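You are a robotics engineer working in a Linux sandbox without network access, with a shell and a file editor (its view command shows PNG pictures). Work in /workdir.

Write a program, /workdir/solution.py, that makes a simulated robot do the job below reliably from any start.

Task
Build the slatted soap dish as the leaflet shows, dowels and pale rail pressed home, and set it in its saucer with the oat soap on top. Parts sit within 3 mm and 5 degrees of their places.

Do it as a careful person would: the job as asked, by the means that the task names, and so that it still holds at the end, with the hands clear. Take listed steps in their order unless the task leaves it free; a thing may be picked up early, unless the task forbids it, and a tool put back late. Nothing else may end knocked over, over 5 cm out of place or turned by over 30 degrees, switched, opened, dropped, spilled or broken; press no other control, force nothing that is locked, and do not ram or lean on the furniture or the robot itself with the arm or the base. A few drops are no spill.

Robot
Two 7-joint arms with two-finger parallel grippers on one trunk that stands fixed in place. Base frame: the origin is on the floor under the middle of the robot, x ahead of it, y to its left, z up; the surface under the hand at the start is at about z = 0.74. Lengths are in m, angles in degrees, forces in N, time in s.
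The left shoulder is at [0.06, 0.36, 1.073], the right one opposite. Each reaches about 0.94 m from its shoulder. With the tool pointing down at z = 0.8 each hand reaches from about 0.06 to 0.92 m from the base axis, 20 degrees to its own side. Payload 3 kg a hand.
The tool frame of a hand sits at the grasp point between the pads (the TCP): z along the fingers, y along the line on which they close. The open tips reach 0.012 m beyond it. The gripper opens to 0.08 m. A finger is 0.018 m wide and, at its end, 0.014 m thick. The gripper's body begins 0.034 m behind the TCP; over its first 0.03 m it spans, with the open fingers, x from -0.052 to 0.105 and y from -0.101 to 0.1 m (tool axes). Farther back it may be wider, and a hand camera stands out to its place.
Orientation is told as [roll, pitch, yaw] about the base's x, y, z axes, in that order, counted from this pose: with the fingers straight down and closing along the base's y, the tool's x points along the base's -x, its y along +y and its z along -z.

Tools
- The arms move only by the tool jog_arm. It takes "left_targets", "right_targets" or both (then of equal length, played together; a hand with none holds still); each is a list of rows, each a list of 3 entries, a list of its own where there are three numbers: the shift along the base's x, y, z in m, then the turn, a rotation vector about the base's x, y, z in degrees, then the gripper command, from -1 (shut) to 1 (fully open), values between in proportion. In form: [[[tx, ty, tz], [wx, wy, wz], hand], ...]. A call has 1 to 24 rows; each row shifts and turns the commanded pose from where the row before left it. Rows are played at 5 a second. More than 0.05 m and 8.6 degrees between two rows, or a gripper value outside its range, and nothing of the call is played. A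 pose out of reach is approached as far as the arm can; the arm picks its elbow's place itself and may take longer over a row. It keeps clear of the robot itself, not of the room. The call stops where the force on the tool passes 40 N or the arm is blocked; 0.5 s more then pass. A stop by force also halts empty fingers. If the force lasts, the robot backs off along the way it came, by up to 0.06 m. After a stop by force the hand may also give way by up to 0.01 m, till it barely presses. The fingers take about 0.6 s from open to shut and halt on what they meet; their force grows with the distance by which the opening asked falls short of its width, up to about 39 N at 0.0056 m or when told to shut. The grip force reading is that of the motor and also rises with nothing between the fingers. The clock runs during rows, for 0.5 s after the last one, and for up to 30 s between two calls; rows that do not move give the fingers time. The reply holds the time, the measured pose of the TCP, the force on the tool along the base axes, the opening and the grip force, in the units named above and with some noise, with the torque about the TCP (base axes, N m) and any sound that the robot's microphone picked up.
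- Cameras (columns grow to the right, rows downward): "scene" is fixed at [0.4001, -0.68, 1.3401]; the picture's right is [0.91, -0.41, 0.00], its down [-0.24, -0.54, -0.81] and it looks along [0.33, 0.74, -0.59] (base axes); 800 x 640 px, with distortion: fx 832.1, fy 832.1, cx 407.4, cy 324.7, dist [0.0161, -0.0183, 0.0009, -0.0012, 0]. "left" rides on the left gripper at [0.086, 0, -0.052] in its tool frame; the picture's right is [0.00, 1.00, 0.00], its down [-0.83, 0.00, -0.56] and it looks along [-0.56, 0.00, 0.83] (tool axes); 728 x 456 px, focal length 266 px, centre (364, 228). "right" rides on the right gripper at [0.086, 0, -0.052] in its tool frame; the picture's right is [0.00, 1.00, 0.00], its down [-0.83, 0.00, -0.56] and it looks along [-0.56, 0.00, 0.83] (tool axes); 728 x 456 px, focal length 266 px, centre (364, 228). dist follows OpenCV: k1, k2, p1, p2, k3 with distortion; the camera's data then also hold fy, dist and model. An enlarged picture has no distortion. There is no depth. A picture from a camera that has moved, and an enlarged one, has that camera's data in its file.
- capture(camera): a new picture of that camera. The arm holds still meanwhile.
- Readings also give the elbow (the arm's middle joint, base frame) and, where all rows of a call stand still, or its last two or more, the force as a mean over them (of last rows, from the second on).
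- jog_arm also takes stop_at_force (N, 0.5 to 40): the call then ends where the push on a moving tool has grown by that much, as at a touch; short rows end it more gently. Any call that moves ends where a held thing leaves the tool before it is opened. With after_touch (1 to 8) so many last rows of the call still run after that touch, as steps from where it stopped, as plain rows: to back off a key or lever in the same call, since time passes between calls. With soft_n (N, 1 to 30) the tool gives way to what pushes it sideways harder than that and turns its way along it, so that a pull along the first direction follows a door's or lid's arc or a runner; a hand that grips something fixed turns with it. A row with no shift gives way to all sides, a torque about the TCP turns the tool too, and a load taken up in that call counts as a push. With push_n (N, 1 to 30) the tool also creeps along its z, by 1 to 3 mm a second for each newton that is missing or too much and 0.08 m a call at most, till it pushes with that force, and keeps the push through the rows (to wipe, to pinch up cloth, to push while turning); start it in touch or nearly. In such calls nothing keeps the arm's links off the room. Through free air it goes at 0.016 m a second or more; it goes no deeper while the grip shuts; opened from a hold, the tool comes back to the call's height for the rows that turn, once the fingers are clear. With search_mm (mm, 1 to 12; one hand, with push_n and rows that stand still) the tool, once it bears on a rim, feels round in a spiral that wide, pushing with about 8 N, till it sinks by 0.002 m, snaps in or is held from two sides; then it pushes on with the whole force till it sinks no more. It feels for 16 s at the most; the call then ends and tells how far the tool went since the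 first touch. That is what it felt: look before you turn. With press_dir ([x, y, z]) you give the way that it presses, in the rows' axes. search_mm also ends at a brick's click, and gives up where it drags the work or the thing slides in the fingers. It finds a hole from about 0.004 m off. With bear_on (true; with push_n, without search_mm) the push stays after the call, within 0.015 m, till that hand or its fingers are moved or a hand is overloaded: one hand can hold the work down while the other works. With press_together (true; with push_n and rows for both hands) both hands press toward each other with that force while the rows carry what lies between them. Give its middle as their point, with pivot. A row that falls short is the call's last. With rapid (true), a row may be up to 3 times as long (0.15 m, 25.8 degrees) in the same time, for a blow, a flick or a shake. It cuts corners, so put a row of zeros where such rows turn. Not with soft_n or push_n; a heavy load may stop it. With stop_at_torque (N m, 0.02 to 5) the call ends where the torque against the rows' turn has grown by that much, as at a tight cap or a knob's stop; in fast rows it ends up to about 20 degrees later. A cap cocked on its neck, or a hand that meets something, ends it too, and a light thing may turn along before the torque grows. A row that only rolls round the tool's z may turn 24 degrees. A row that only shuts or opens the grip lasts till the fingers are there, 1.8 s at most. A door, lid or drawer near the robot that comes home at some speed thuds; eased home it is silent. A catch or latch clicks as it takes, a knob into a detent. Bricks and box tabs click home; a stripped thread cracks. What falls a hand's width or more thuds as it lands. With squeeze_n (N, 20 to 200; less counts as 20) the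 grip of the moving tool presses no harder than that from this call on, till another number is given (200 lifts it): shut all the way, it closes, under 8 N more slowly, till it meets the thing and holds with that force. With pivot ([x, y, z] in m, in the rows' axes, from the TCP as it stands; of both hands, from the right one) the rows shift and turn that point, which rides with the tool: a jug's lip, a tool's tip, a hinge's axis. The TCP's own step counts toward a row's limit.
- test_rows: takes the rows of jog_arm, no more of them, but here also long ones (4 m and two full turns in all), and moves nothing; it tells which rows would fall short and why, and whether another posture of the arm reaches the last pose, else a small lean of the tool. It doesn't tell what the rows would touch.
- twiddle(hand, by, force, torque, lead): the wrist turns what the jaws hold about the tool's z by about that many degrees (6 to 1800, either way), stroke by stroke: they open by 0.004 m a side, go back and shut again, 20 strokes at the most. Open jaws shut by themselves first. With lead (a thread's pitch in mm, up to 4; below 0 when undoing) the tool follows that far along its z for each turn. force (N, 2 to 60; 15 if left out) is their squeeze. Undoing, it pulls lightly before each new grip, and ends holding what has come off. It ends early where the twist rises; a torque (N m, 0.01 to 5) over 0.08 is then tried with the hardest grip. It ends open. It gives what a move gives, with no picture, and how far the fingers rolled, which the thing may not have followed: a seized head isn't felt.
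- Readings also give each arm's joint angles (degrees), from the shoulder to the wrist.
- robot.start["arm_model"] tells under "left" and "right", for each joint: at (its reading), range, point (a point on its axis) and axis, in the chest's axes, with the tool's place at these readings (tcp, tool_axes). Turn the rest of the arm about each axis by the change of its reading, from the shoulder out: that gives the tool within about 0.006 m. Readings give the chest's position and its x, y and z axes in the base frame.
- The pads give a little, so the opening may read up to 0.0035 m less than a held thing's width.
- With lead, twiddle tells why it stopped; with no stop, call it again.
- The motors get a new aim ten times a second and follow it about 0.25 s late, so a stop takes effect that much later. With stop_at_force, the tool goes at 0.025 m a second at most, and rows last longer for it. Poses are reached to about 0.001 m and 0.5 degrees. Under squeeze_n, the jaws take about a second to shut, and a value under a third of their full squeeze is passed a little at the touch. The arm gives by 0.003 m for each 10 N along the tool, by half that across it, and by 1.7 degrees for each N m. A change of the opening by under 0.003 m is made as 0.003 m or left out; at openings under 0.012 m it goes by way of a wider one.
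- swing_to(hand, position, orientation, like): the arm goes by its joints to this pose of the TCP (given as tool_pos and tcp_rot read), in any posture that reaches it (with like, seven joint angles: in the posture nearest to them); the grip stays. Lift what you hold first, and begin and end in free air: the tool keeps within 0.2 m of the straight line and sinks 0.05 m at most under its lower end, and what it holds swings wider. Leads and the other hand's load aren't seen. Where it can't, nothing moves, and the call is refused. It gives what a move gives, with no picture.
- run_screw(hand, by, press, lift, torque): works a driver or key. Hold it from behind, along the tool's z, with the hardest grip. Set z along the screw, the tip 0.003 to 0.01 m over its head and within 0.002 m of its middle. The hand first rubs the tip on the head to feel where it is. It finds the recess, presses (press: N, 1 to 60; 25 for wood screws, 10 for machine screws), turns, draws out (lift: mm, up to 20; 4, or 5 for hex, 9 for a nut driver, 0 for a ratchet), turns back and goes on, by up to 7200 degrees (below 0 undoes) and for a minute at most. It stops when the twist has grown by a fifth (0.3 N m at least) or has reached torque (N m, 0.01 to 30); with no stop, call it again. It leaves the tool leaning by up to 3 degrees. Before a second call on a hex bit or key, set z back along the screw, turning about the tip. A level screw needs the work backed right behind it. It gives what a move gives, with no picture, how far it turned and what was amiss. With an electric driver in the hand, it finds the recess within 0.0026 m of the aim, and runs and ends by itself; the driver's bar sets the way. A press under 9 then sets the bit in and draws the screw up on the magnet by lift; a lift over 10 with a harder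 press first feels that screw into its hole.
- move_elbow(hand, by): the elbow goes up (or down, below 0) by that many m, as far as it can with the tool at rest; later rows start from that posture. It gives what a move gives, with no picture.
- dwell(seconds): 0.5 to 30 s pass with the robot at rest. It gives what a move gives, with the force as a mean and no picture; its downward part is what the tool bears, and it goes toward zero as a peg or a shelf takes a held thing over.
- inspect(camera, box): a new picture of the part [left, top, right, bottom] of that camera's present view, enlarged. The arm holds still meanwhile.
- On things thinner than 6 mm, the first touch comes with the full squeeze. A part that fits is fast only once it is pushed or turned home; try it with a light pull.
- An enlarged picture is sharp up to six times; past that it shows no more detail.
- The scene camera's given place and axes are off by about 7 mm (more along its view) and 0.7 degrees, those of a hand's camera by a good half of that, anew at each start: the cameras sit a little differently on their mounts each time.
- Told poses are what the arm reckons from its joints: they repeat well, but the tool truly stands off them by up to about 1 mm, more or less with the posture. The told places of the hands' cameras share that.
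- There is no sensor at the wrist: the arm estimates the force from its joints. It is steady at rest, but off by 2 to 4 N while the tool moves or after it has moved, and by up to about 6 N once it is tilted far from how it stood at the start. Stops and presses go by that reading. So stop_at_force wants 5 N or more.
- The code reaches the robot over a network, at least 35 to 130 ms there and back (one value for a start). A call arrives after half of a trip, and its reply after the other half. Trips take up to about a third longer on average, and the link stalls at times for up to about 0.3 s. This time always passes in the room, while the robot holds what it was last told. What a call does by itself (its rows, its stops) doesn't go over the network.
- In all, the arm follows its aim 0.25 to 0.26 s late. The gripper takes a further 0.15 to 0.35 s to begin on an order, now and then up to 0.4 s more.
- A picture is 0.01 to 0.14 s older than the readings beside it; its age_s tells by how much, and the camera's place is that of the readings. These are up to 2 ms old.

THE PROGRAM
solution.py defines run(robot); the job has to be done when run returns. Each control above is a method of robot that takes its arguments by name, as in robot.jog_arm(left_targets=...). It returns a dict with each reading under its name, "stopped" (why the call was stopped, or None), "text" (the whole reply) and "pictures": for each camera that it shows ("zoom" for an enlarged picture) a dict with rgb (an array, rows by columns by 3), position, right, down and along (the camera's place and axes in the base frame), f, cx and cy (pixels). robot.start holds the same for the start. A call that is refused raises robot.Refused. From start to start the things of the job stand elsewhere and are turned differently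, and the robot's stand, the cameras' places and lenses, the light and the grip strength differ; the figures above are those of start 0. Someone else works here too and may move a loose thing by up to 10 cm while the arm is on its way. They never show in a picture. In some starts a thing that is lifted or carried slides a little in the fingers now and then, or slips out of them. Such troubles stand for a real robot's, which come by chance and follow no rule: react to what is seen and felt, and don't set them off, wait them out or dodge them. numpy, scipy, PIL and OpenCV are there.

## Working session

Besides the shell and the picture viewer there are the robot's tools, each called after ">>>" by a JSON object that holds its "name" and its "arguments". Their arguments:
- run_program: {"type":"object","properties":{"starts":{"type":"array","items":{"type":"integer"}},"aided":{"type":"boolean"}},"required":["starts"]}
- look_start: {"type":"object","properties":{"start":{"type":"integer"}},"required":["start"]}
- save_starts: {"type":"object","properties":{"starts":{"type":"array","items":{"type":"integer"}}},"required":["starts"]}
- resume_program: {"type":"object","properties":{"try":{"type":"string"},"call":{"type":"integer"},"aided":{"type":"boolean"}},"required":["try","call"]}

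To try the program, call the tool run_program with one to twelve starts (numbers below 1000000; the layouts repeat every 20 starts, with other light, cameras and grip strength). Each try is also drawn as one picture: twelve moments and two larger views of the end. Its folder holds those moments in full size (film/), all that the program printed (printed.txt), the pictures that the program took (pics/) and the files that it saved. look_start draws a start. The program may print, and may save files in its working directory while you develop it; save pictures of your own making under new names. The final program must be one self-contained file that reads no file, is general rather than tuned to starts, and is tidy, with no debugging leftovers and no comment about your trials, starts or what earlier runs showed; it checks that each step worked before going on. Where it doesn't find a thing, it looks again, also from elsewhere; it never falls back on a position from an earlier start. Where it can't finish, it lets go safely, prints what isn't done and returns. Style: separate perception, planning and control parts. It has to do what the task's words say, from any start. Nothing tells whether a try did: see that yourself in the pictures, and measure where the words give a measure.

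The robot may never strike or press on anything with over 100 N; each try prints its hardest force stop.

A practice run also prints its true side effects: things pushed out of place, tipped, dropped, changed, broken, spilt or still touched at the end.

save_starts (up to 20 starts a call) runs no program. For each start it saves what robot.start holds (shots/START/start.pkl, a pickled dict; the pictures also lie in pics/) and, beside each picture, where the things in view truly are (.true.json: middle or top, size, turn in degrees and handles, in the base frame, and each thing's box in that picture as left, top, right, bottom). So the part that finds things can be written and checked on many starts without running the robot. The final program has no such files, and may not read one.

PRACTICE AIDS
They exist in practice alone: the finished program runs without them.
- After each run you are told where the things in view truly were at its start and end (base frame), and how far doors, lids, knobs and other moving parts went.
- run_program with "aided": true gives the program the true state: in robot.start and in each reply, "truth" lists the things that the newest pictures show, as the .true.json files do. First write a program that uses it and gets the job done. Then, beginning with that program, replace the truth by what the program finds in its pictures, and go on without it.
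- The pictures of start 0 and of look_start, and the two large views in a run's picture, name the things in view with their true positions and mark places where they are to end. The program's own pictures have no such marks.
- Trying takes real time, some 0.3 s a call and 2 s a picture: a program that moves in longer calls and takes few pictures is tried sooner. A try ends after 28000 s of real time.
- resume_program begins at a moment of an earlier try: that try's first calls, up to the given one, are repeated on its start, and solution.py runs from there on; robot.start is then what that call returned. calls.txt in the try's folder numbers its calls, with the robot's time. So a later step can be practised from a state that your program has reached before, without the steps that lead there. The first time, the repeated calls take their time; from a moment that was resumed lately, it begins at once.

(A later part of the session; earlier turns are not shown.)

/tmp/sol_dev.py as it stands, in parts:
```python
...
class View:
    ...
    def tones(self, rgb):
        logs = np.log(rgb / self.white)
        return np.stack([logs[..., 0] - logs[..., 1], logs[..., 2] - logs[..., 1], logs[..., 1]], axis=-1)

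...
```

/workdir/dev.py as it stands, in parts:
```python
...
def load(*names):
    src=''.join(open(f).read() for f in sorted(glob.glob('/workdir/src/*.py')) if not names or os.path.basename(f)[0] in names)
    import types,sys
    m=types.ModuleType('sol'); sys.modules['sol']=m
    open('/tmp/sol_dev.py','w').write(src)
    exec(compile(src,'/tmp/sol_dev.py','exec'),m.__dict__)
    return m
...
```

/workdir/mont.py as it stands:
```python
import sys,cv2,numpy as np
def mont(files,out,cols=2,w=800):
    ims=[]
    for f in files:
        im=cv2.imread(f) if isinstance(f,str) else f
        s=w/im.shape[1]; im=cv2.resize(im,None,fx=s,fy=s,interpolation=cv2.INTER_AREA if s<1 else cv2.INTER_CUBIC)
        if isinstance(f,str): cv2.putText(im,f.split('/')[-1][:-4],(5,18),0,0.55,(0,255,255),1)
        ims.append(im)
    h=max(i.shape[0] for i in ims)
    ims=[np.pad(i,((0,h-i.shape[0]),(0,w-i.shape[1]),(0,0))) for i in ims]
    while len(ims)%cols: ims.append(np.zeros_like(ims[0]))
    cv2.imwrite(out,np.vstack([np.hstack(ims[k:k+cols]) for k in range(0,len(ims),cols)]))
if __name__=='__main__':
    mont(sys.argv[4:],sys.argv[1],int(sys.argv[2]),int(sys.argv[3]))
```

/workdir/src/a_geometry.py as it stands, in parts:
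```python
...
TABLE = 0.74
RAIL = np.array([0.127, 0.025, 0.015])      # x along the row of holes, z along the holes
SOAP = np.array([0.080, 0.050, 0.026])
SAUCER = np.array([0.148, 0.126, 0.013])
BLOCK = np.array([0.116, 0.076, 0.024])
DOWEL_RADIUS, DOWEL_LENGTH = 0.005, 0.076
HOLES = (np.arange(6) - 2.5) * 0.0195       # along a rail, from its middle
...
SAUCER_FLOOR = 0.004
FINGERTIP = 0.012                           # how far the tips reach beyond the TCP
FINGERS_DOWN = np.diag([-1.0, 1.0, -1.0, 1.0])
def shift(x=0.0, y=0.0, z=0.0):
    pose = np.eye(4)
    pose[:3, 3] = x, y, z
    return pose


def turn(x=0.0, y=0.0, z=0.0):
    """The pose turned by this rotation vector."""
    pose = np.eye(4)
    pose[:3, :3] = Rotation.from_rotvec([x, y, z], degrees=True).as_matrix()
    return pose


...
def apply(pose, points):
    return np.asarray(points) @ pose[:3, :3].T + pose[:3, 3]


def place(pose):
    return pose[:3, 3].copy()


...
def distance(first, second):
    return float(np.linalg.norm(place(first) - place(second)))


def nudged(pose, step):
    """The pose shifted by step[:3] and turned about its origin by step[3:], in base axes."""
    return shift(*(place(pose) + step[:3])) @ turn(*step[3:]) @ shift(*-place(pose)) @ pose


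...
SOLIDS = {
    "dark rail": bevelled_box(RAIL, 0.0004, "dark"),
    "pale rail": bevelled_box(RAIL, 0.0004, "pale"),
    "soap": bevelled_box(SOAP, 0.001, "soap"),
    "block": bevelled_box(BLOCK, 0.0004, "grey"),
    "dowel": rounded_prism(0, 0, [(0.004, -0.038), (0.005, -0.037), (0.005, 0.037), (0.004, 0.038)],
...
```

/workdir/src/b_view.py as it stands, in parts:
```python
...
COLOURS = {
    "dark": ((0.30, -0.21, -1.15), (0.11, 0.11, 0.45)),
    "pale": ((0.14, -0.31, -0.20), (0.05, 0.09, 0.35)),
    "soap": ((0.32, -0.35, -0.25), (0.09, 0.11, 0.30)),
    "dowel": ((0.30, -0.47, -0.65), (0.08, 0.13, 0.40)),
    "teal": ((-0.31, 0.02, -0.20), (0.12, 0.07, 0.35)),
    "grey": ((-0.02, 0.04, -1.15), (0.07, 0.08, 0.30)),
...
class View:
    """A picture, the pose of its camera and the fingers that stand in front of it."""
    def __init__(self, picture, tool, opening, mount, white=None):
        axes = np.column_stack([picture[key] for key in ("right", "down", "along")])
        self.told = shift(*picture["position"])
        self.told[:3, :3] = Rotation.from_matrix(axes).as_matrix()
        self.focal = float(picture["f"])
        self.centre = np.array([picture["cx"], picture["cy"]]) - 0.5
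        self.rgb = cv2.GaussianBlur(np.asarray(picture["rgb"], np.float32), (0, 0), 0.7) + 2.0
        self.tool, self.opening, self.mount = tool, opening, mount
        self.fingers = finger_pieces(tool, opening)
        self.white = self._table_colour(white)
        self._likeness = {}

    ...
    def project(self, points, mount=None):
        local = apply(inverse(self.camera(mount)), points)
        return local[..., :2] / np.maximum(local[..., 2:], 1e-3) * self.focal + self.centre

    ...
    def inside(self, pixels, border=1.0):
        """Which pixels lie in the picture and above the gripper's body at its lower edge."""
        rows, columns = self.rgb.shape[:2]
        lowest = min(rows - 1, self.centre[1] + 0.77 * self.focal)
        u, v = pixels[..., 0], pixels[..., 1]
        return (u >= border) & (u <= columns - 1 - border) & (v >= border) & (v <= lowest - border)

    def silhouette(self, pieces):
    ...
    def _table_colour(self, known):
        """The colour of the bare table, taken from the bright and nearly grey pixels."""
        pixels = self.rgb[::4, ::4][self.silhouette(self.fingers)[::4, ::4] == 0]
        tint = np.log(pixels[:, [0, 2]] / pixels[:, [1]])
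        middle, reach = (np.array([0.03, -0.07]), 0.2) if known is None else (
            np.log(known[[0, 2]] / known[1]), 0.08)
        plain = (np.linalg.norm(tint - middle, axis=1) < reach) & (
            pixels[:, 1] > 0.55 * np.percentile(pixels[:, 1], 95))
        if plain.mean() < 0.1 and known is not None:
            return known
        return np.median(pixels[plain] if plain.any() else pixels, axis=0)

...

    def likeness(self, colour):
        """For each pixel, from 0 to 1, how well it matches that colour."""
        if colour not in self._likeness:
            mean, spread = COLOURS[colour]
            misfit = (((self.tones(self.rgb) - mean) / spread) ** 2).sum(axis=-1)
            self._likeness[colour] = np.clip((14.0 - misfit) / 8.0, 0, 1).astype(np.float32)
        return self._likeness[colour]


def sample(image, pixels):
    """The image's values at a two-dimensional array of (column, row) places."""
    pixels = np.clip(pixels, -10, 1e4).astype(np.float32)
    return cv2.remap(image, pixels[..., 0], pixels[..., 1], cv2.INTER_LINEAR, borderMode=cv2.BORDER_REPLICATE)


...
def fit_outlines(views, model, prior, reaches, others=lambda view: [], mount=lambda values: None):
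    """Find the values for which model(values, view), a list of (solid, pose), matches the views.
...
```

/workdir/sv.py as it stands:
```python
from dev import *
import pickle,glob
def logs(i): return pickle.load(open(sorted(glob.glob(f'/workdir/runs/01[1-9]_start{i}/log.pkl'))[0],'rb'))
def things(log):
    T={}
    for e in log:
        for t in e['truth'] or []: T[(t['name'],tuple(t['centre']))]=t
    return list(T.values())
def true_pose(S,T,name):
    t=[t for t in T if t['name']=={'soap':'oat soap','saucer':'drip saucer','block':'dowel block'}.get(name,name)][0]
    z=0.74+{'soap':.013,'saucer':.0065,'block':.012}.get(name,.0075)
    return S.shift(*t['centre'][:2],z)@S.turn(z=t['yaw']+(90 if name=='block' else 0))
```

View /workdir/v/a.png

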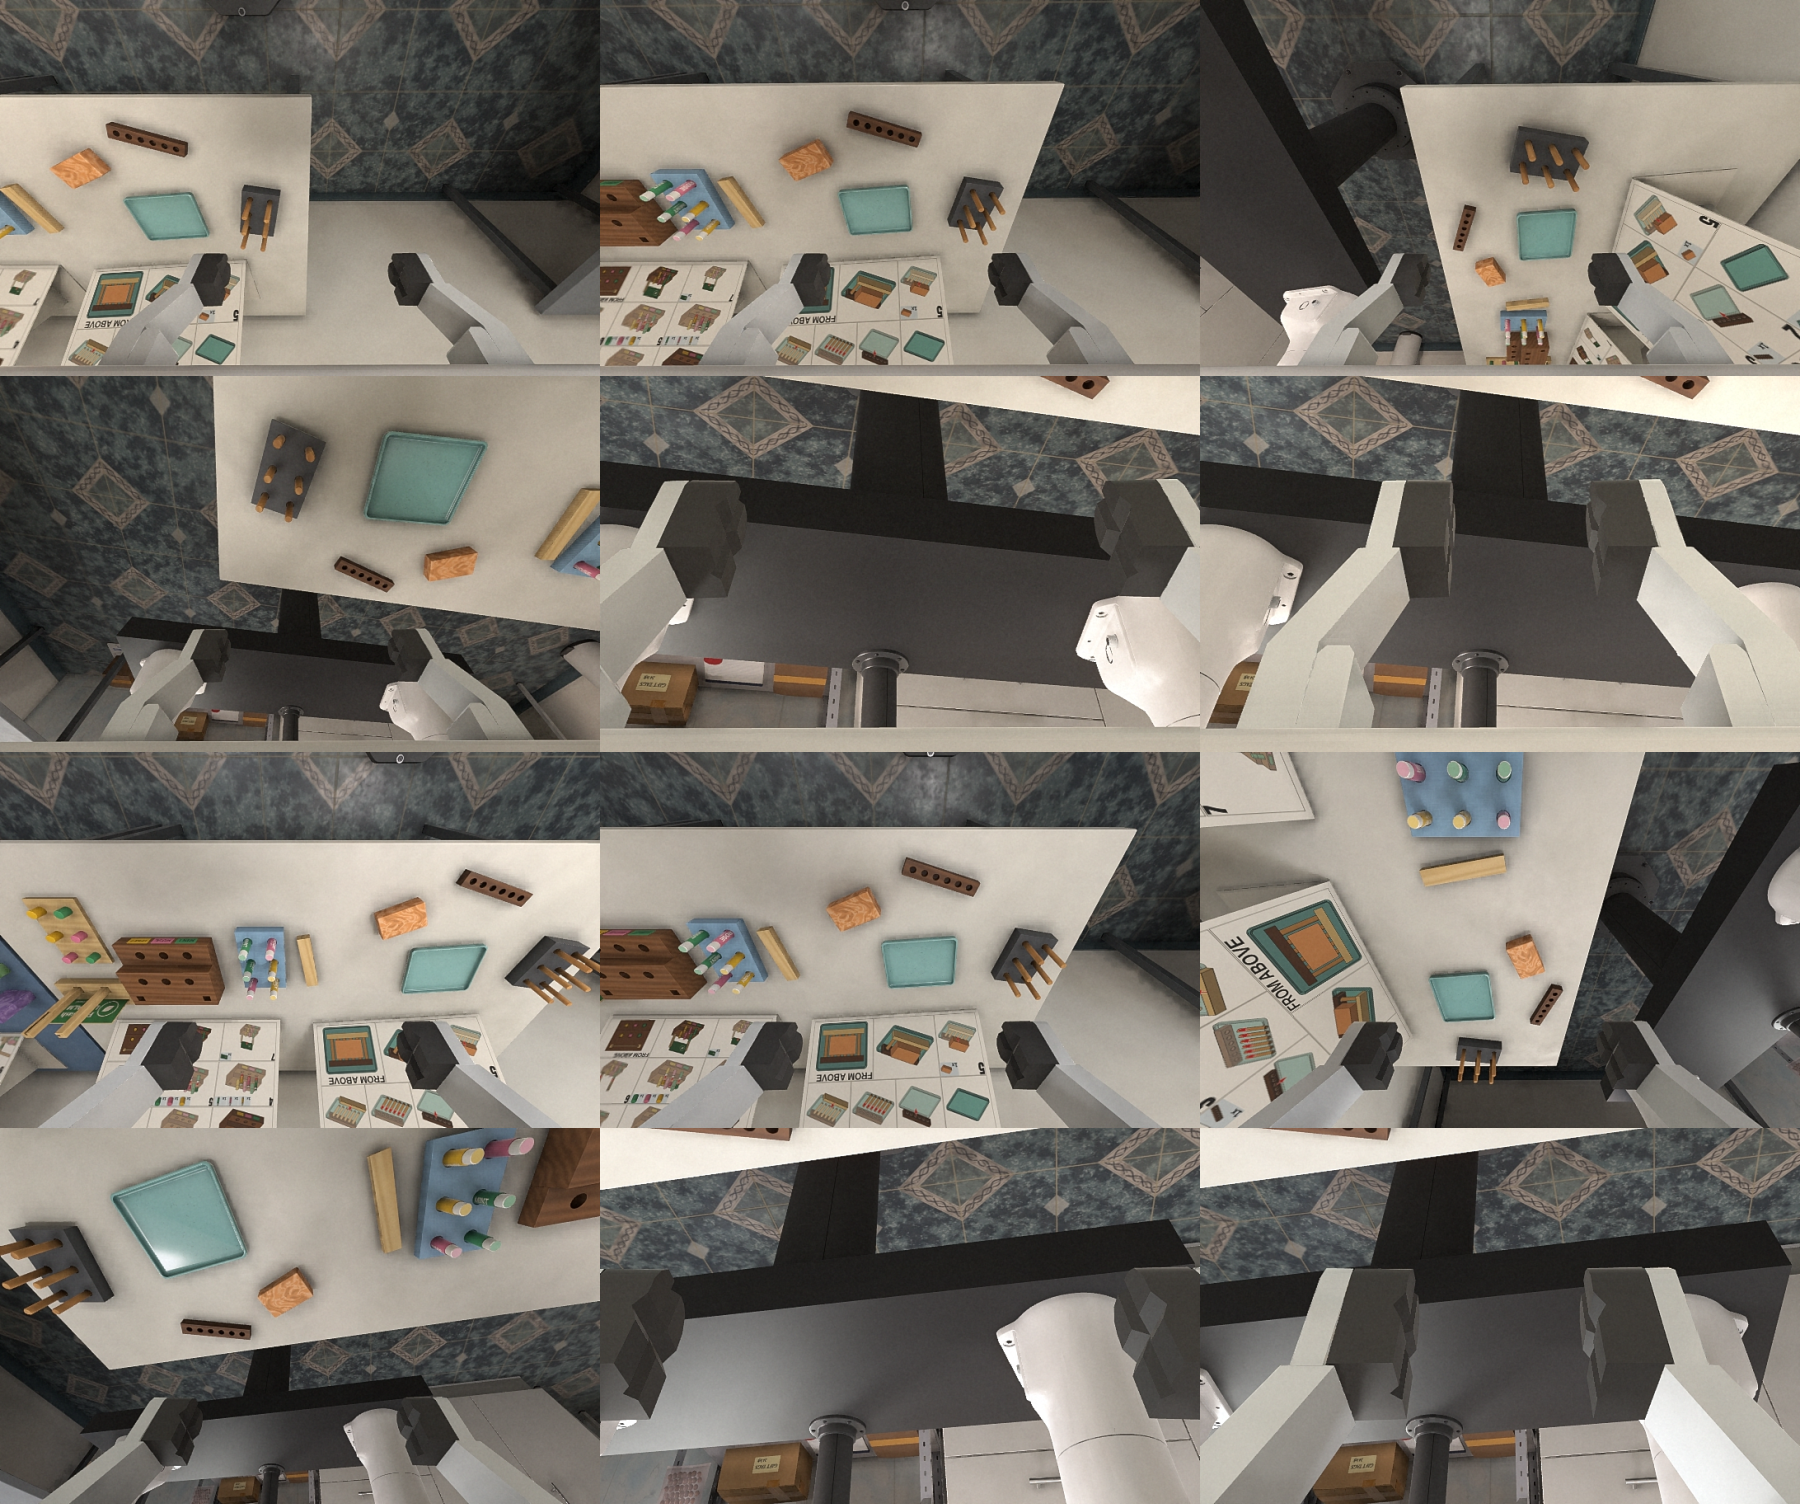

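```bash
cd /workdir; cat > src/c_find.py <<'EOF'


# ======================================================================================
# Perception: finding the parts on the table
# ======================================================================================

CELL = 0.002
MAP_X, MAP_Y = np.arange(0.26, 0.90, CELL), np.arange(-0.62, 0.46, CELL)
MAP = np.stack(np.meshgrid(MAP_X, MAP_Y, indexing="ij"), axis=-1)


def from_above(view, colour, height, cells=MAP):
    """The colour's likeness over the map's cells at a height above the table; NaN where unseen."""
    pixels = view.project(np.dstack([cells, np.full(cells.shape[:2], TABLE + height)]))
    hidden = sample(view.blind, pixels) > 0
    return np.where(view.inside(pixels) & ~hidden, sample(view.likeness(colour), pixels), np.nan)


def footprints(views, colour, heights):
    """How well each cell shows the colour at all the heights, as a mean over the views that see it."""
    layers = np.array([np.min([from_above(view, colour, height) for height in heights], axis=0) for view in views])
    count = np.isfinite(layers).sum(axis=0)
    return (np.nansum(layers, axis=0) / np.maximum(count, 1)).astype(np.float32)


def rectangles(image, length, width, count, allowed):
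    """The best places (score, x, y, yaw) for a bright rectangle with a dark band around it."""
    band = 0.010
    span = int(np.hypot(length / 2 + band, width / 2 + band) / CELL) + 1
    x, y = np.mgrid[-span:span + 1, -span:span + 1] * CELL
    best, best_yaw = np.full(image.shape, -1.0, np.float32), np.zeros(image.shape)
    for yaw in range(-90, 90, 5):
        c, s = np.cos(np.radians(yaw)), np.sin(np.radians(yaw))
        outside = np.maximum(np.abs(c * x + s * y) - length / 2, np.abs(c * y - s * x) - width / 2)
        inner, ring = outside < -0.001, (outside > 0.003) & (outside < band)
        score = cv2.filter2D(image, -1, (inner / inner.sum() - ring / ring.sum()).astype(np.float32))
        best_yaw[score > best] = yaw
        best = np.maximum(best, score)
    best[~allowed] = -1.0
    found = []
    for _ in range(count):
        cell = np.unravel_index(best.argmax(), best.shape)
        found.append((float(best[cell]), *MAP[cell], best_yaw[cell]))
        best[np.linalg.norm(MAP - MAP[cell], axis=-1) < length / 2] = -1.0
    return found


def slid(pose, values):
    """The pose shifted along the table and turned about the vertical."""
    return nudged(pose, [values[0], values[1], 0.0, 0.0, 0.0, values[2]])


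def pieces_of(name, pose):
    return [(SOLIDS[name], pose)]


def refine(views, pieces, pose, others=(), slack=0.004):
    """Fit a resting thing, given as pieces(pose), to the views. Gives its pose and the fit."""
    fit = fit_outlines(views, lambda values, view: pieces(slid(pose, values)), [slack, slack, 600 * slack],
                       (1.5 * slack, 0.003, 0.0015, 0.001), others=lambda view: list(others))
    return slid(pose, fit.values), fit


def search(views, name, near=None, others=()):
    """Look for a part lying on the table. Gives its pose, or None."""
    size, colour = SIZES[name], SOLIDS[name].colour
    allowed = np.ones(MAP.shape[:2], bool) if near is None else np.linalg.norm(MAP - near[:2], axis=-1) < 0.16
    image = footprints(views, colour, (0.15 * size[2], size[2]))
    results = []
    for score, x, y, yaw in rectangles(image, size[0], size[1], 3, allowed):
        if score > 0.2:
            guess = shift(x, y, TABLE + size[2] / 2) @ turn(z=yaw)
            pose, fit = refine(views, lambda pose: pieces_of(name, pose), guess, others)
            results.append((score, fit.quality, pose))
    return results


def calibrate(views, things):
    """Fit how the camera sits on its hand, together with the things (name: pose) in its views."""
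    start = views[0].mount.copy()

    def model(values, view):
        return [(SOLIDS[name], slid(pose, values[6 + 3 * index:]))
                for index, (name, pose) in enumerate(things.items())]

    fit = fit_outlines(views, model, [0.004] * 3 + [0.4] * 3 + [0.004, 0.004, 2.0] * len(things),
                       (0.010, 0.005, 0.0025, 0.0012), mount=lambda values: start + values[:6])
    for view in views:
        view.mount = start + fit.values[:6]
    return dict(zip(things, (pose for _, pose in model(fit.values, None)))), fit
EOF
python3 - <<'EOF'
import re
p='/workdir/src/a_geometry.py'; s=open(p).read()
s=s.replace('''DOWEL_RADIUS, DOWEL_LENGTH''','''SIZES = {"dark rail": RAIL, "pale rail": RAIL, "soap": SOAP, "saucer": SAUCER, "block": BLOCK}
DOWEL_RADIUS, DOWEL_LENGTH''',1)
open(p,'w').write(s)
p='/workdir/src/b_view.py'; s=open(p).read()
s=s.replace('''        self.white = self._table_colour(white)
''','''        self.blind = cv2.dilate(self.silhouette(self.fingers), np.ones((3, 3), np.uint8),
                                iterations=int(0.006 / 0.1 * self.focal)).astype(np.float32)
        self.white = self._table_colour(white)
''').replace("[self.silhouette(self.fingers)[::4, ::4] == 0]","[self.blind[::4, ::4] == 0]")
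open(p,'w').write(s)
EOF
cat >> sv.py <<'EOF'
def views_of(S,L,side):
    V=[];w=None
    for e in L:
        if e['side']==side and e['tag'][0]=='s':
            v=S.View(e['pic'],e['tool'],e['opening'],np.zeros(6),w); w=v.white if w is None else w; V.append(v)
    return V
EOF
cat > t3.py <<'EOF'
from sv import *
import time,sys
S=load()
for i in (0,1,2,5,8,13):
    L=logs(i); T=things(L)
    VL,VR=views_of(S,L,'left'),views_of(S,L,'right')
    print('start',i,[v.white.round() for v in VL+VR])
    t=time.time(); th={}
    for n in S.SIZES:
        r=S.search(VL+VR,n); P=true_pose(S,T,n)
        print('  ',n,[(round(a,2),round(b,2),round(S.distance(p,P)*1000,1)) for a,b,p in r]); th[n]=r[0][2]
    print('  t',time.time()-t)
    for V in (VL,VR):
        t=time.time(); p,f=S.calibrate(V,th)
        print('  mount',(f.values[:6]*[1e3,1e3,1e3,1,1,1]).round(2),(f.spreads[:6]*[1e3,1e3,1e3,1,1,1]).round(2),f.support.round(2),[((S.place(p[n])-S.place(true_pose(S,T,n)))[:2]*1000).round(1).tolist() for n in p],round(time.time()-t,1))
EOF
python3 t3.py
```

```text
start 0 [array([144., 132., 117.], dtype=float32), array([153., 140., 124.], dtype=float32), array([144., 131., 115.], dtype=float32), array([130., 118., 103.], dtype=float32), array([163., 150., 134.], dtype=float32), array([167., 154., 137.], dtype=float32), array([164., 151., 135.], dtype=float32), array([166., 153., 137.], dtype=float32)]
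   dark rail [(0.73, 0.39, 5.8), (0.54, 0.48, 229.9), (0.41, 0.13, 306.6)]
   pale rail [(0.82, 0.49, 6.0), (0.35, 0.16, 61.1), (0.31, 0.17, 69.4)]
   soap [(0.9, 0.46, 5.2), (0.48, 0.24, 198.0), (0.3, 0.14, 42.5)]
   saucer [(0.31, 0.04, 266.8), (0.29, 0.06, 330.0), (0.26, 0.11, 533.9)]
   block [(0.41, 0.06, 42.1), (0.36, 0.13, 346.3), (0.33, 0.13, 444.7)]
  t 4.887855529785156
  mount [-3.33  1.81 -2.57  0.09  0.18 -0.22] [0.24 0.24 0.23 0.03 0.03 0.03] [1.   0.96 0.96 0.06 0.21] [[0.5, 1.4], [1.4, 1.4], [1.7, 0.8], [-183.1, 194.8], [-34.4, -27.7]] 1.4
  mount [-2.44 -0.66 -1.21 -0.13 -0.43  0.04] [0.24 0.34 0.22 0.04 0.03 0.03] [0.97 0.82 0.87 0.1  0.18] [[-0.0, 2.6], [0.5, 1.1], [1.3, 0.4], [-181.2, 183.9], [-35.0, -26.6]] 1.4
start 1 [array([183., 173., 156.], dtype=float32), array([168., 159., 143.], dtype=float32), array([181., 171., 153.], dtype=float32), array([161., 152., 136.], dtype=float32), array([160., 149., 131.], dtype=float32), array([151., 140., 124.], dtype=float32), array([132., 123., 108.], dtype=float32), array([155., 144., 127.], dtype=float32)]
   dark rail [(0.76, 0.43, 2.5), (0.56, 0.27, 163.0), (0.35, 0.22, 56.3)]
   pale rail [(0.72, 0.33, 4.3), (0.32, 0.18, 279.1), (0.31, 0.11, 63.7)]
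   soap [(0.82, 0.32, 1.2), (0.36, 0.24, 171.7), (0.35, 0.09, 139.8)]
   saucer [(0.31, 0.08, 204.5), (0.28, 0.08, 259.9), (0.24, 0.1, 306.8)]
   block [(0.38, 0.11, 28.6), (0.34, 0.17, 263.9), (0.34, 0.13, 48.7)]
  t 4.785579442977905
  mount [ 1.34  0.3   5.58  0.28 -0.18 -0.61] [0.23 0.2  0.27 0.02 0.03 0.03] [1.   0.92 0.89 0.1  0.39] [[-0.3, 0.0], [0.2, 1.0], [0.7, 0.7], [-79.9, -184.4], [-24.1, -15.8]] 1.2
  mount [-1.76 -3.85  1.01 -0.01  0.02  0.35] [0.32 0.36 0.2  0.05 0.04 0.03] [0.99 0.94 0.84 0.1  0.29] [[-1.7, 0.4], [-1.5, 0.9], [-0.8, -0.3], [-82.0, -193.6], [-24.6, -16.0]] 1.2
start 2 [array([187., 176., 160.], dtype=float32), array([178., 168., 152.], dtype=float32), array([177., 167., 151.], dtype=float32), array([173., 163., 147.], dtype=float32), array([201., 193., 181.], dtype=float32), array([184., 176., 165.], dtype=float32), array([193., 185., 174.], dtype=float32), array([179., 172., 161.], dtype=float32)]
   dark rail [(0.65, 0.26, 7.1), (0.45, 0.27, 353.2), (0.39, 0.17, 630.1)]
   pale rail [(0.67, 0.31, 5.2), (0.29, 0.15, 54.0), (0.29, 0.18, 293.0)]
   soap [(0.85, 0.3, 2.7), (0.35, 0.2, 417.5), (0.33, 0.12, 389.4)]
   saucer [(0.26, 0.1, 289.8), (0.24, 0.09, 527.3), (0.22, 0.04, 259.9)]
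   block [(0.39, 0.33, 6.9), (0.31, 0.17, 439.6), (0.3, 0.12, 315.8)]
  t 4.577807188034058
  mount [-4.89  0.18 -7.45  0.53  0.04  0.2 ] [0.16 0.22 0.18 0.03 0.02 0.02] [0.99 0.96 0.95 0.07 0.81] [[0.5, -0.9], [1.5, -1.1], [1.1, -1.1], [-153.8, 253.3], [0.6, -0.4]] 1.3
  mount [ 0.18 -0.59 12.84  0.31  0.1   0.02] [0.17 0.21 0.16 0.03 0.02 0.02] [0.99 0.97 0.92 0.11 0.77] [[0.2, -0.3], [1.0, -0.7], [0.8, -0.8], [-147.9, 231.3], [1.1, 0.3]] 1.3
start 5 [array([143., 134., 117.], dtype=float32), array([158., 147., 128.], dtype=float32), array([157., 147., 129.], dtype=float32), array([140., 130., 112.], dtype=float32), array([162., 147., 126.], dtype=float32), array([172., 157., 136.], dtype=float32), array([165., 150., 128.], dtype=float32), array([172., 156., 134.], dtype=float32)]
   dark rail [(0.6, 0.4, 5.7), (0.41, 0.31, 178.4), (0.36, 0.13, 317.3)]
   pale rail [(0.78, 0.42, 4.7), (0.33, 0.17, 65.9), (0.32, 0.18, 68.2)]
   soap [(0.78, 0.35, 6.0), (0.5, 0.2, 284.8), (0.35, 0.11, 294.2)]
   saucer [(0.32, 0.1, 209.3), (0.25, 0.08, 328.3), (0.24, 0.14, 549.7)]
   block [(0.39, 0.12, 195.9), (0.38, 0.1, 322.6), (0.34, 0.24, 19.0)]
  t 4.538031816482544
  mount [ 2.81  2.34 -0.65 -0.5   0.09  0.16] [0.22 0.25 0.22 0.03 0.03 0.03] [0.98 0.95 0.85 0.12 0.15] [[0.1, 0.3], [0.8, -0.6], [1.3, -0.7], [-206.9, -21.4], [-129.7, -144.4]] 1.3
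  mount [-1.88  4.23  0.13  0.06 -0.22  0.32] [0.28 0.33 0.22 0.04 0.04 0.03] [0.99 0.93 0.81 0.13 0.18] [[-0.6, 2.0], [0.1, 1.2], [0.5, 0.9], [-201.6, -24.6], [-131.4, -139.3]] 1.3
start 8 [array([145., 136., 124.], dtype=float32), array([158., 148., 137.], dtype=float32), array([140., 131., 119.], dtype=float32), array([130., 121., 111.], dtype=float32), array([166., 153., 143.], dtype=float32), array([159., 147., 136.], dtype=float32), array([158., 146., 136.], dtype=float32), array([151., 139., 129.], dtype=float32)]
   dark rail [(0.61, 0.34, 363.3), (0.57, 0.28, 1.8), (0.44, 0.16, 342.8)]
   pale rail [(0.76, 0.37, 1.4), (0.39, 0.2, 346.0), (0.34, 0.13, 60.8)]
   soap [(0.82, 0.32, 1.9), (0.36, 0.24, 191.5), (0.36, 0.25, 179.4)]
   saucer [(0.31, 0.1, 101.8), (0.28, 0.09, 212.7), (0.27, 0.07, 338.6)]
   block [(0.53, 0.14, 617.4), (0.5, 0.13, 678.4), (0.48, 0.16, 734.5)]
  t 4.716070652008057
  mount [-2.62 -1.67  5.13  0.18  0.04 -0.18] [0.26 0.33 0.21 0.05 0.03 0.02] [0.98 0.95 0.89 0.15 0.3 ] [[28.8, 363.0], [-0.2, 1.0], [0.6, 1.1], [-39.1, 96.1], [-292.8, -550.2]] 1.2
  mount [ 1.   -3.49 -6.99  0.29 -0.23  0.12] [0.31 0.3  0.29 0.04 0.04 0.02] [0.95 0.98 0.83 0.09 0.37] [[28.0, 364.9], [-1.0, 2.9], [-0.3, 1.8], [-40.6, 91.0], [-295.5, -552.9]] 1.4
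start 13 [array([151., 144., 131.], dtype=float32), array([152., 145., 132.], dtype=float32), array([149., 142., 127.], dtype=float32), array([138., 131., 117.], dtype=float32), array([154., 147., 134.], dtype=float32), array([170., 163., 149.], dtype=float32), array([173., 165., 151.], dtype=float32), array([161., 154., 141.], dtype=float32)]
   dark rail [(0.7, 0.37, 3.2), (0.58, 0.2, 393.3), (0.52, 0.41, 124.4)]
   pale rail [(0.85, 0.41, 4.9), (0.38, 0.2, 545.8), (0.37, 0.18, 58.9)]
   soap [(0.85, 0.35, 4.4), (0.37, 0.31, 253.8), (0.33, 0.12, 379.3)]
   saucer [(0.29, 0.12, 315.7), (0.28, 0.06, 318.3), (0.23, 0.03, 279.7)]
   block [(0.36, 0.11, 24.8), (0.36, 0.18, 260.9), (0.36, 0.1, 154.7)]
  t 4.696907997131348
  mount [ 1.58 -0.73 -0.07 -0.    0.43 -0.17] [0.28 0.2  0.27 0.02 0.03 0.03] [0.99 0.93 0.96 0.1  0.1 ] [[-1.0, -2.4], [-1.6, -2.7], [0.1, -2.5], [-246.5, -188.6], [27.9, -1.5]] 1.4
  mount [ 1.35 -3.12  8.18 -0.56  0.12 -0.47] [0.37 0.44 0.18 0.06 0.05 0.03] [1.   0.76 0.91 0.08 0.12] [[-0.7, -0.5], [-0.8, -0.4], [-0.0, -0.3], [-241.9, -193.5], [26.9, -0.7]] 1.4
```

```bash
cd /workdir; cat > t4.py <<'EOF'
from sv import *
S=load()
acc={}
for i in (0,1,2,5,8,13):
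    L=logs(i); T=things(L)
    for side in ('left','right'):
        V=views_of(S,L,side)
        th={n:true_pose(S,T,n) for n in ('dark rail','pale rail','soap')}
        p,f=S.calibrate(V,th)
        for v in V:
            for n in S.SIZES:
                P=true_pose(S,T,n)
                m=cv2.erode(v.silhouette([(S.SOLIDS[n],P)]),np.ones((5,5),np.uint8))*(v.blind==0)
                if n=='block':
                    m=m*(cv2.dilate(v.silhouette([(S.SOLIDS['dowel'],S.shift(*t['centre'])) for t in T if t['name']=='slat dowel']),np.ones((7,7),np.uint8))==0)
                if m.sum()>100: acc.setdefault(n,[]).append(np.percentile(v.tones(v.rgb[m>0]),[5,50,95],axis=0))
for n,a in acc.items():
    a=np.array(a); print(n,len(a))
    for k in range(3): print('  ch',k,'p5',np.percentile(a[:,0,k],[5,50]).round(2),'med',np.percentile(a[:,1,k],[2,50,98]).round(2),'p95',np.percentile(a[:,2,k],[50,95]).round(2))
EOF
python3 t4.py
```

```text
dark rail 48
  ch 0 p5 [0.17 0.24] med [0.24 0.29 0.33] p95 [0.52 0.64]
  ch 1 p5 [-0.52 -0.39] med [-0.27 -0.2  -0.13] p95 [-0.14 -0.08]
  ch 2 p5 [-2.67 -2.15] med [-1.28 -1.05 -0.82] p95 [-0.82 -0.68]
pale rail 47
  ch 0 p5 [0.12 0.12] med [0.13 0.14 0.16] p95 [0.18 0.19]
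  ch 1 p5 [-0.41 -0.33] med [-0.31 -0.29 -0.26] p95 [-0.26 -0.23]
  ch 2 p5 [-0.94 -0.49] med [-0.25 -0.09  0.03] p95 [-0.03  0.07]
soap 48
  ch 0 p5 [0.26 0.29] med [0.3  0.34 0.36] p95 [0.38 0.41]
  ch 1 p5 [-0.46 -0.43] med [-0.38 -0.36 -0.32] p95 [-0.29 -0.25]
  ch 2 p5 [-1.03 -0.73] med [-0.46 -0.31 -0.19] p95 [-0.18 -0.08]
saucer 48
  ch 0 p5 [-0.34 -0.33] med [-0.32 -0.3  -0.25] p95 [-0.26 -0.18]
  ch 1 p5 [-0.01  0.01] med [0.01 0.02 0.04] p95 [0.04 0.05]
  ch 2 p5 [-0.69 -0.46] med [-0.28 -0.15 -0.  ] p95 [-0.1   0.09]
block 48
  ch 0 p5 [-0.06 -0.04] med [-0.03 -0.02 -0.01] p95 [0.01 0.04]
  ch 1 p5 [-0.05  0.  ] med [0.02 0.06 0.08] p95 [0.08 0.1 ]
  ch 2 p5 [-1.67 -1.39] med [-1.38 -0.99 -0.82] p95 [-0.82 -0.59]
```

```bash
cd /workdir; cat > t5.py <<'EOF'
from sv import *
from mont import mont
S=load()
L=logs(0); V=views_of(S,L,'left')+views_of(S,L,'right')
ims=[]
for c,h in (('teal',.013),('grey',.024),('dark',.015),('table',0)):
    im=S.footprints(V,c,(0.15*h,h)); ims.append(cv2.cvtColor((im[::-1,::-1]*255).astype(np.uint8),cv2.COLOR_GRAY2BGR))
    print(c,S.rectangles(im,.148,.126,2,np.ones(im.shape,bool)))
mont(ims,'v/a.png',2,540)
EOF
python3 t5.py
```

```text
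teal [(0.3120516538619995, np.float64(0.5280000000000002), np.float64(0.11600000000000066), np.float64(-85.0)), (0.287075936794281, np.float64(0.4440000000000002), np.float64(0.11600000000000066), np.float64(85.0))]
grey [(0.44372057914733887, np.float64(0.32800000000000007), np.float64(-0.05399999999999949), np.float64(-90.0)), (0.4390100836753845, np.float64(0.6440000000000003), np.float64(0.09400000000000064), np.float64(10.0))]
dark [(0.41024842858314514, np.float64(0.8980000000000006), np.float64(-0.22599999999999965), np.float64(-90.0)), (0.34990569949150085, np.float64(0.6320000000000003), np.float64(-0.614), np.float64(-25.0))]
table [(0.4831697642803192, np.float64(0.44200000000000017), np.float64(0.12000000000000066), np.float64(85.0)), (0.4093330204486847, np.float64(0.5280000000000002), np.float64(0.12000000000000066), np.float64(-85.0))]
```

View /workdir/v/a.png

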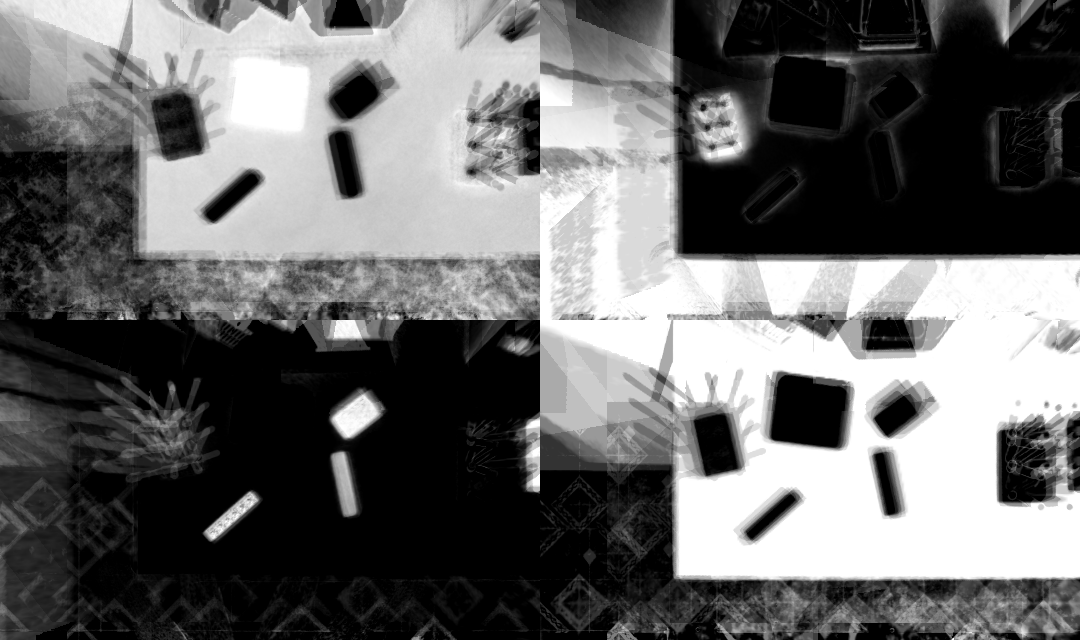

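```bash
cd /workdir; python3 - <<'EOF'
p='/workdir/src/b_view.py'; s=open(p).read()
s=s.replace('''    "teal": ((-0.31, 0.02, -0.20), (0.12, 0.07, 0.35)),''','''    "teal": ((-0.31, 0.02, -0.30), (0.07, 0.06, 0.40)),''')
old=s[s.index('    def likeness(self, colour):'):s.index('def sample(')]
new='''    def likeness(self, colour):
        """For each pixel, from 0 to 1, how well it matches that colour and no other much better."""
        if not self._likeness:
            tones = self.tones(self.rgb)
            misfits = {name: (((tones - np.float32(mean)) / np.float32(spread)) ** 2).sum(axis=-1)
                       for name, (mean, spread) in COLOURS.items()}
            costs = {name: misfits[name] + 2 * float(np.log(spread).sum()) for name, (_, spread) in COLOURS.items()}
            least = np.min(list(costs.values()), axis=0)
            self._likeness = {name: np.clip((14 - misfits[name]) / 8, 0, 1)
                              * np.clip((7 + least - costs[name]) / 4, 0, 1) for name in COLOURS}
        return self._likeness[colour]


'''
s=s.replace(old,new); open(p,'w').write(s)
EOF
cat > src/c_find.py <<'EOF'


# ======================================================================================
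# Perception: finding the parts, the leaflet and the clutter on the table
# ======================================================================================

CELL = 0.002
MAP = np.mgrid[0.26:0.90:CELL, -0.62:0.46:CELL].transpose(1, 2, 0)


def at_height(cells, height):
    return np.dstack([cells, np.full(cells.shape[:2], TABLE + height)])


def seen_at(view, image, points):
    """The image's values where a grid of points appears in the view; NaN where it is not seen."""
    pixels = view.project(points)
    return np.where(view.inside(pixels) & (sample(view.blind, pixels) == 0), sample(image, pixels), np.nan)


def mean_of_seen(layers):
    return (np.nansum(layers, axis=0) / np.maximum(np.isfinite(layers).sum(axis=0), 1)).astype(np.float32)


def footprints(views, colour, heights):
    """How well each cell of the map shows the colour at all of these heights."""
    return mean_of_seen([np.min([seen_at(view, view.likeness(colour), at_height(MAP, height))
                                 for height in heights], axis=0) for view in views])


def find_table(views):
    """For each cell of the map, how far it lies inside the table's edges."""
    plain = ndimage.binary_opening(footprints(views, "table", [0.0]) > 0.9, iterations=5)
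    labels, _ = ndimage.label(plain)
    cells = np.argwhere(labels == np.bincount(labels[plain]).argmax())
    top = cv2.fillConvexPoly(np.zeros(plain.shape, np.uint8), cv2.convexHull(cells[:, ::-1].astype(np.int32)), 1)
    return ndimage.distance_transform_edt(top) * CELL


def rectangles(image, length, width, allowed):
    """The best few places (score, x, y, yaw) for a bright rectangle with a dark band around it."""
    band = 0.010
    span = int(np.hypot(length / 2 + band, width / 2 + band) / CELL) + 1
    x, y = np.mgrid[-span:span + 1, -span:span + 1] * CELL
    best, best_yaw = np.full(image.shape, -1.0, np.float32), np.zeros(image.shape)
    for yaw in range(-90, 90, 4):
        c, s = np.cos(np.radians(yaw)), np.sin(np.radians(yaw))
        outside = np.maximum(np.abs(c * x + s * y) - length / 2, np.abs(c * y - s * x) - width / 2)
        inner, ring = outside < -0.001, (outside > 0.003) & (outside < band)
        score = cv2.filter2D(image, -1, (inner / inner.sum() - ring / ring.sum()).astype(np.float32))
        best_yaw[score > best] = yaw
        best = np.maximum(best, score)
    best[~allowed] = -1.0
    for _ in range(3):
        cell = np.unravel_index(best.argmax(), best.shape)
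        yield float(best[cell]), *MAP[cell], best_yaw[cell]
        best[np.linalg.norm(MAP - MAP[cell], axis=-1) < length / 2] = -1.0


def candidates(views, name, table):
    """Rough poses at which a part may lie on the table, the likeliest first."""
    size = SIZES[name]
    image = footprints(views, SOLIDS[name].colour, (0.15 * size[2], size[2])) * (table > 0)
    return [(score,shift(x, y, TABLE + size[2] / 2) @ turn(z=yaw))
            for score, x, y, yaw in rectangles(image, size[0], size[1], table > 0.005) if score > 0.2]


def slid(pose, values):
    """The pose shifted along the table and turned about the vertical."""
    return nudged(pose, [values[0], values[1], 0.0, 0.0, 0.0, values[2]])


def calibrate(views, things):
    """Fit how the camera sits on its hand, together with the things (name: pose) in its views."""
    start = views[0].mount.copy()

    def model(values, view):
        return [(SOLIDS[name], slid(pose, values[6 + 3 * index:]))
                for index, (name, pose) in enumerate(things.items())]

    fit = fit_outlines(views, model, [0.006] * 3 + [0.4] * 3 + [0.004, 0.004, 2.0] * len(things),
                       (0.012, 0.006, 0.0025, 0.0012), mount=lambda values: start + values[:6])
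    for view in views:
        view.mount = start + fit.values[:6]
    return dict(zip(things, (pose for _, pose in model(fit.values, None)))), fit


def leaflet_points(foot, yaw, across, up):
    """A grid on the leaning leaflet whose lower edge crosses y = 0 at x = foot."""
    grid = np.stack(np.meshgrid(up, across, [0.0], indexing="ij"), axis=-1)[:, :, 0]
    return apply(shift(foot, 0, TABLE) @ turn(z=yaw) @ turn(y=-LEAFLET_LEAN), grid)


def find_leaflet(views):
    """The foot and the yaw of the plane on which the views agree about the leaflet's teal drawings."""
    inks = [cv2.GaussianBlur(view.likeness("teal"), (0, 0), 1.5) for view in views]

    def agreement(guess):
        points = leaflet_points(*guess, np.arange(-0.45, 0.35, 0.008), np.arange(0.03, 0.30, 0.008))
        layers = np.array([seen_at(view, ink, points) for view, ink in zip(views, inks)])
        count, mean = np.isfinite(layers).sum(axis=0), mean_of_seen(layers)
        return float((mean ** 3 * (count > 1)).sum())

    foot, yaw = max(itertools.product(np.arange(0.64, 0.95, 0.015), range(-15, 16, 5)), key=agreement)
    return max(itertools.product(foot + np.arange(-0.012, 0.013, 0.003), yaw + np.arange(-4, 5)), key=agreement)


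def find_clutter(views, known, table, foot, yaw):
    """Points on top of whatever stands on the table besides the known pieces and the leaflet."""
    cells, inside = MAP[::2, ::2], table[::2, ::2] > 0.008
    inside &= (cells - [foot, 0]) @ turn(z=yaw)[:2, 0] < 0
    empties = [np.maximum(view.likeness("table"), cv2.dilate(view.silhouette(known), np.ones((5, 5), np.uint8)))
               for view in views]

    def filled(height):
        layers = np.array([seen_at(view, empty, at_height(cells, height)) for view, empty in zip(views, empties)])
        return ~(layers > 0.7).any(axis=0) & (np.isfinite(layers).sum(axis=0) > 1)

    grounded = ndimage.binary_opening(filled(0.004) & inside)
    tops = np.max([height * filled(height) for height in np.arange(0.005, 0.16, 0.005)], axis=0) * grounded
    tops = ndimage.maximum_filter(tops, 3)
    return np.column_stack([cells[tops > 0], TABLE + tops[tops > 0] + 0.008])
EOF
sed -i 's/^FINGERTIP = /LEAFLET_LEAN = 54.0\nFINGERTIP = /' src/a_geometry.py
cat > t3.py <<'EOF'
from sv import *
from mont import mont
import time,sys
S=load(); ims=[]
for i in (0,1,2,5,8,13):
    L=logs(i); T=things(L)
    VL,VR=views_of(S,L,'left'),views_of(S,L,'right'); V=VL+VR
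    t=time.time(); th={}; table=S.find_table(V); o=[]
    for n in S.SIZES:
        r=S.candidates(V,n,table); P=true_pose(S,T,n)
        o.append([(round(a,2),round(S.distance(p,P)*1000)) for a,p in r]); th[n]=r[0][1]
    print('start',i,o,round(time.time()-t,1))
    for W in (VL,VR):
        t=time.time(); p,f=S.calibrate(W,th)
        print('  mount',(f.values[:6]*[1e3,1e3,1e3,1,1,1]).round(2),f.support.round(2),[((S.place(p[n])-S.place(true_pose(S,T,n)))[:2]*1000).round(1).tolist() for n in p],round(time.time()-t,1))
    t=time.time(); foot,yaw=S.find_leaflet(V); lf=[t for t in T if t['name']=='leaflet']
    print('  leaflet',foot,yaw,time.time()-t,[(np.round(l['centre'][0]+l['centre'][1]*np.tan(np.radians(l['yaw']+90))-l['size'][1]/2/np.cos(np.radians(l['yaw']+90)),3),l['yaw']+90,l['centre'][1]) for l in lf])
    known=[(S.SOLIDS[n],q) for n,q in p.items()]+[(S.SOLIDS['dowel'],p['block']@S.shift(x,y,0.031)) for x,y in S.BLOCK_SLOTS]
    t=time.time(); C=S.find_clutter(V,known,table,foot,yaw); print('  clutter',len(C),time.time()-t)
    im=np.dstack([(table>0)*60]*3).astype(np.uint8)
    col=cv2.applyColorMap(np.clip((C[:,2]-.74)/.134*255,0,255).astype(np.uint8),cv2.COLORMAP_JET)[:,0]
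    px=lambda q:(int(round((q[1]+.62)/.002)),int(round((q[0]-.26)/.002)))
    for q,c in zip(C,col): cv2.rectangle(im,px(q),(px(q)[0]+1,px(q)[1]+1),tuple(int(k) for k in c),-1)
    for t_ in T:
        a=np.radians(t_['yaw']);u=np.array([np.cos(a),np.sin(a)]);v=np.array([-u[1],u[0]]);c=np.array(t_['centre'][:2])
        cv2.polylines(im,[np.array([px(c+u*s*t_['size'][0]/2+v*r*t_['size'][1]/2) for s,r in[(1,1),(1,-1),(-1,-1),(-1,1)]])],True,(255,255,255),1)
    f_=S.leaflet_points(foot,yaw,[-.5,.4],[0.])[0]; cv2.line(im,px(f_[0]),px(f_[1]),(255,0,255))
    ims.append(im[::-1,::-1].copy())
mont(ims,'v/a.png',2,810)
EOF
python3 t3.py
```

```text
start 0 [[(0.73, 4), (0.34, 618), (0.31, 67)], [(0.84, 5), (0.35, 64), (0.35, 64)], [(0.9, 5), (0.4, 194), (0.3, 45)], [(0.93, 4), (0.28, 70), (0.27, 78)], [(0.48, 3), (0.22, 61)]] 2.8
  mount [-3.06  1.45 -2.52  0.05  0.15 -0.21] [0.99 0.96 0.95 0.77 0.81] [[0.5, 1.4], [1.3, 1.4], [1.7, 0.8], [1.5, 0.9], [1.0, 0.8]] 1.1
  mount [-2.62  0.58 -1.09  0.04 -0.4   0.08] [0.98 0.86 0.9  0.68 0.75] [[-0.0, 2.6], [0.4, 1.1], [1.0, 0.3], [1.1, 1.0], [1.4, 2.4]] 1.3
  leaflet 0.67 -19 0.37636256217956543 [(np.float64(0.799), 2.0, -0.118)]
  clutter 0 0.4617631435394287Traceback (most recent call last):
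  File "/workdir/t3.py", line 21, in <module>
    col=cv2.applyColorMap(np.clip((C[:,2]-.74)/.134*255,0,255).astype(np.uint8),cv2.COLORMAP_JET)[:,0]
        ~~~~~~~~~~~~~~~~~~~~~~~~~~~~~~~~~~~~~~~~~~~~~~~~~~~~~~~~~~~~~~~~~~~~~~~~~~~~~~~~~~~~~~~~~^^^^^
TypeError: 'NoneType' object is not subscriptable
```

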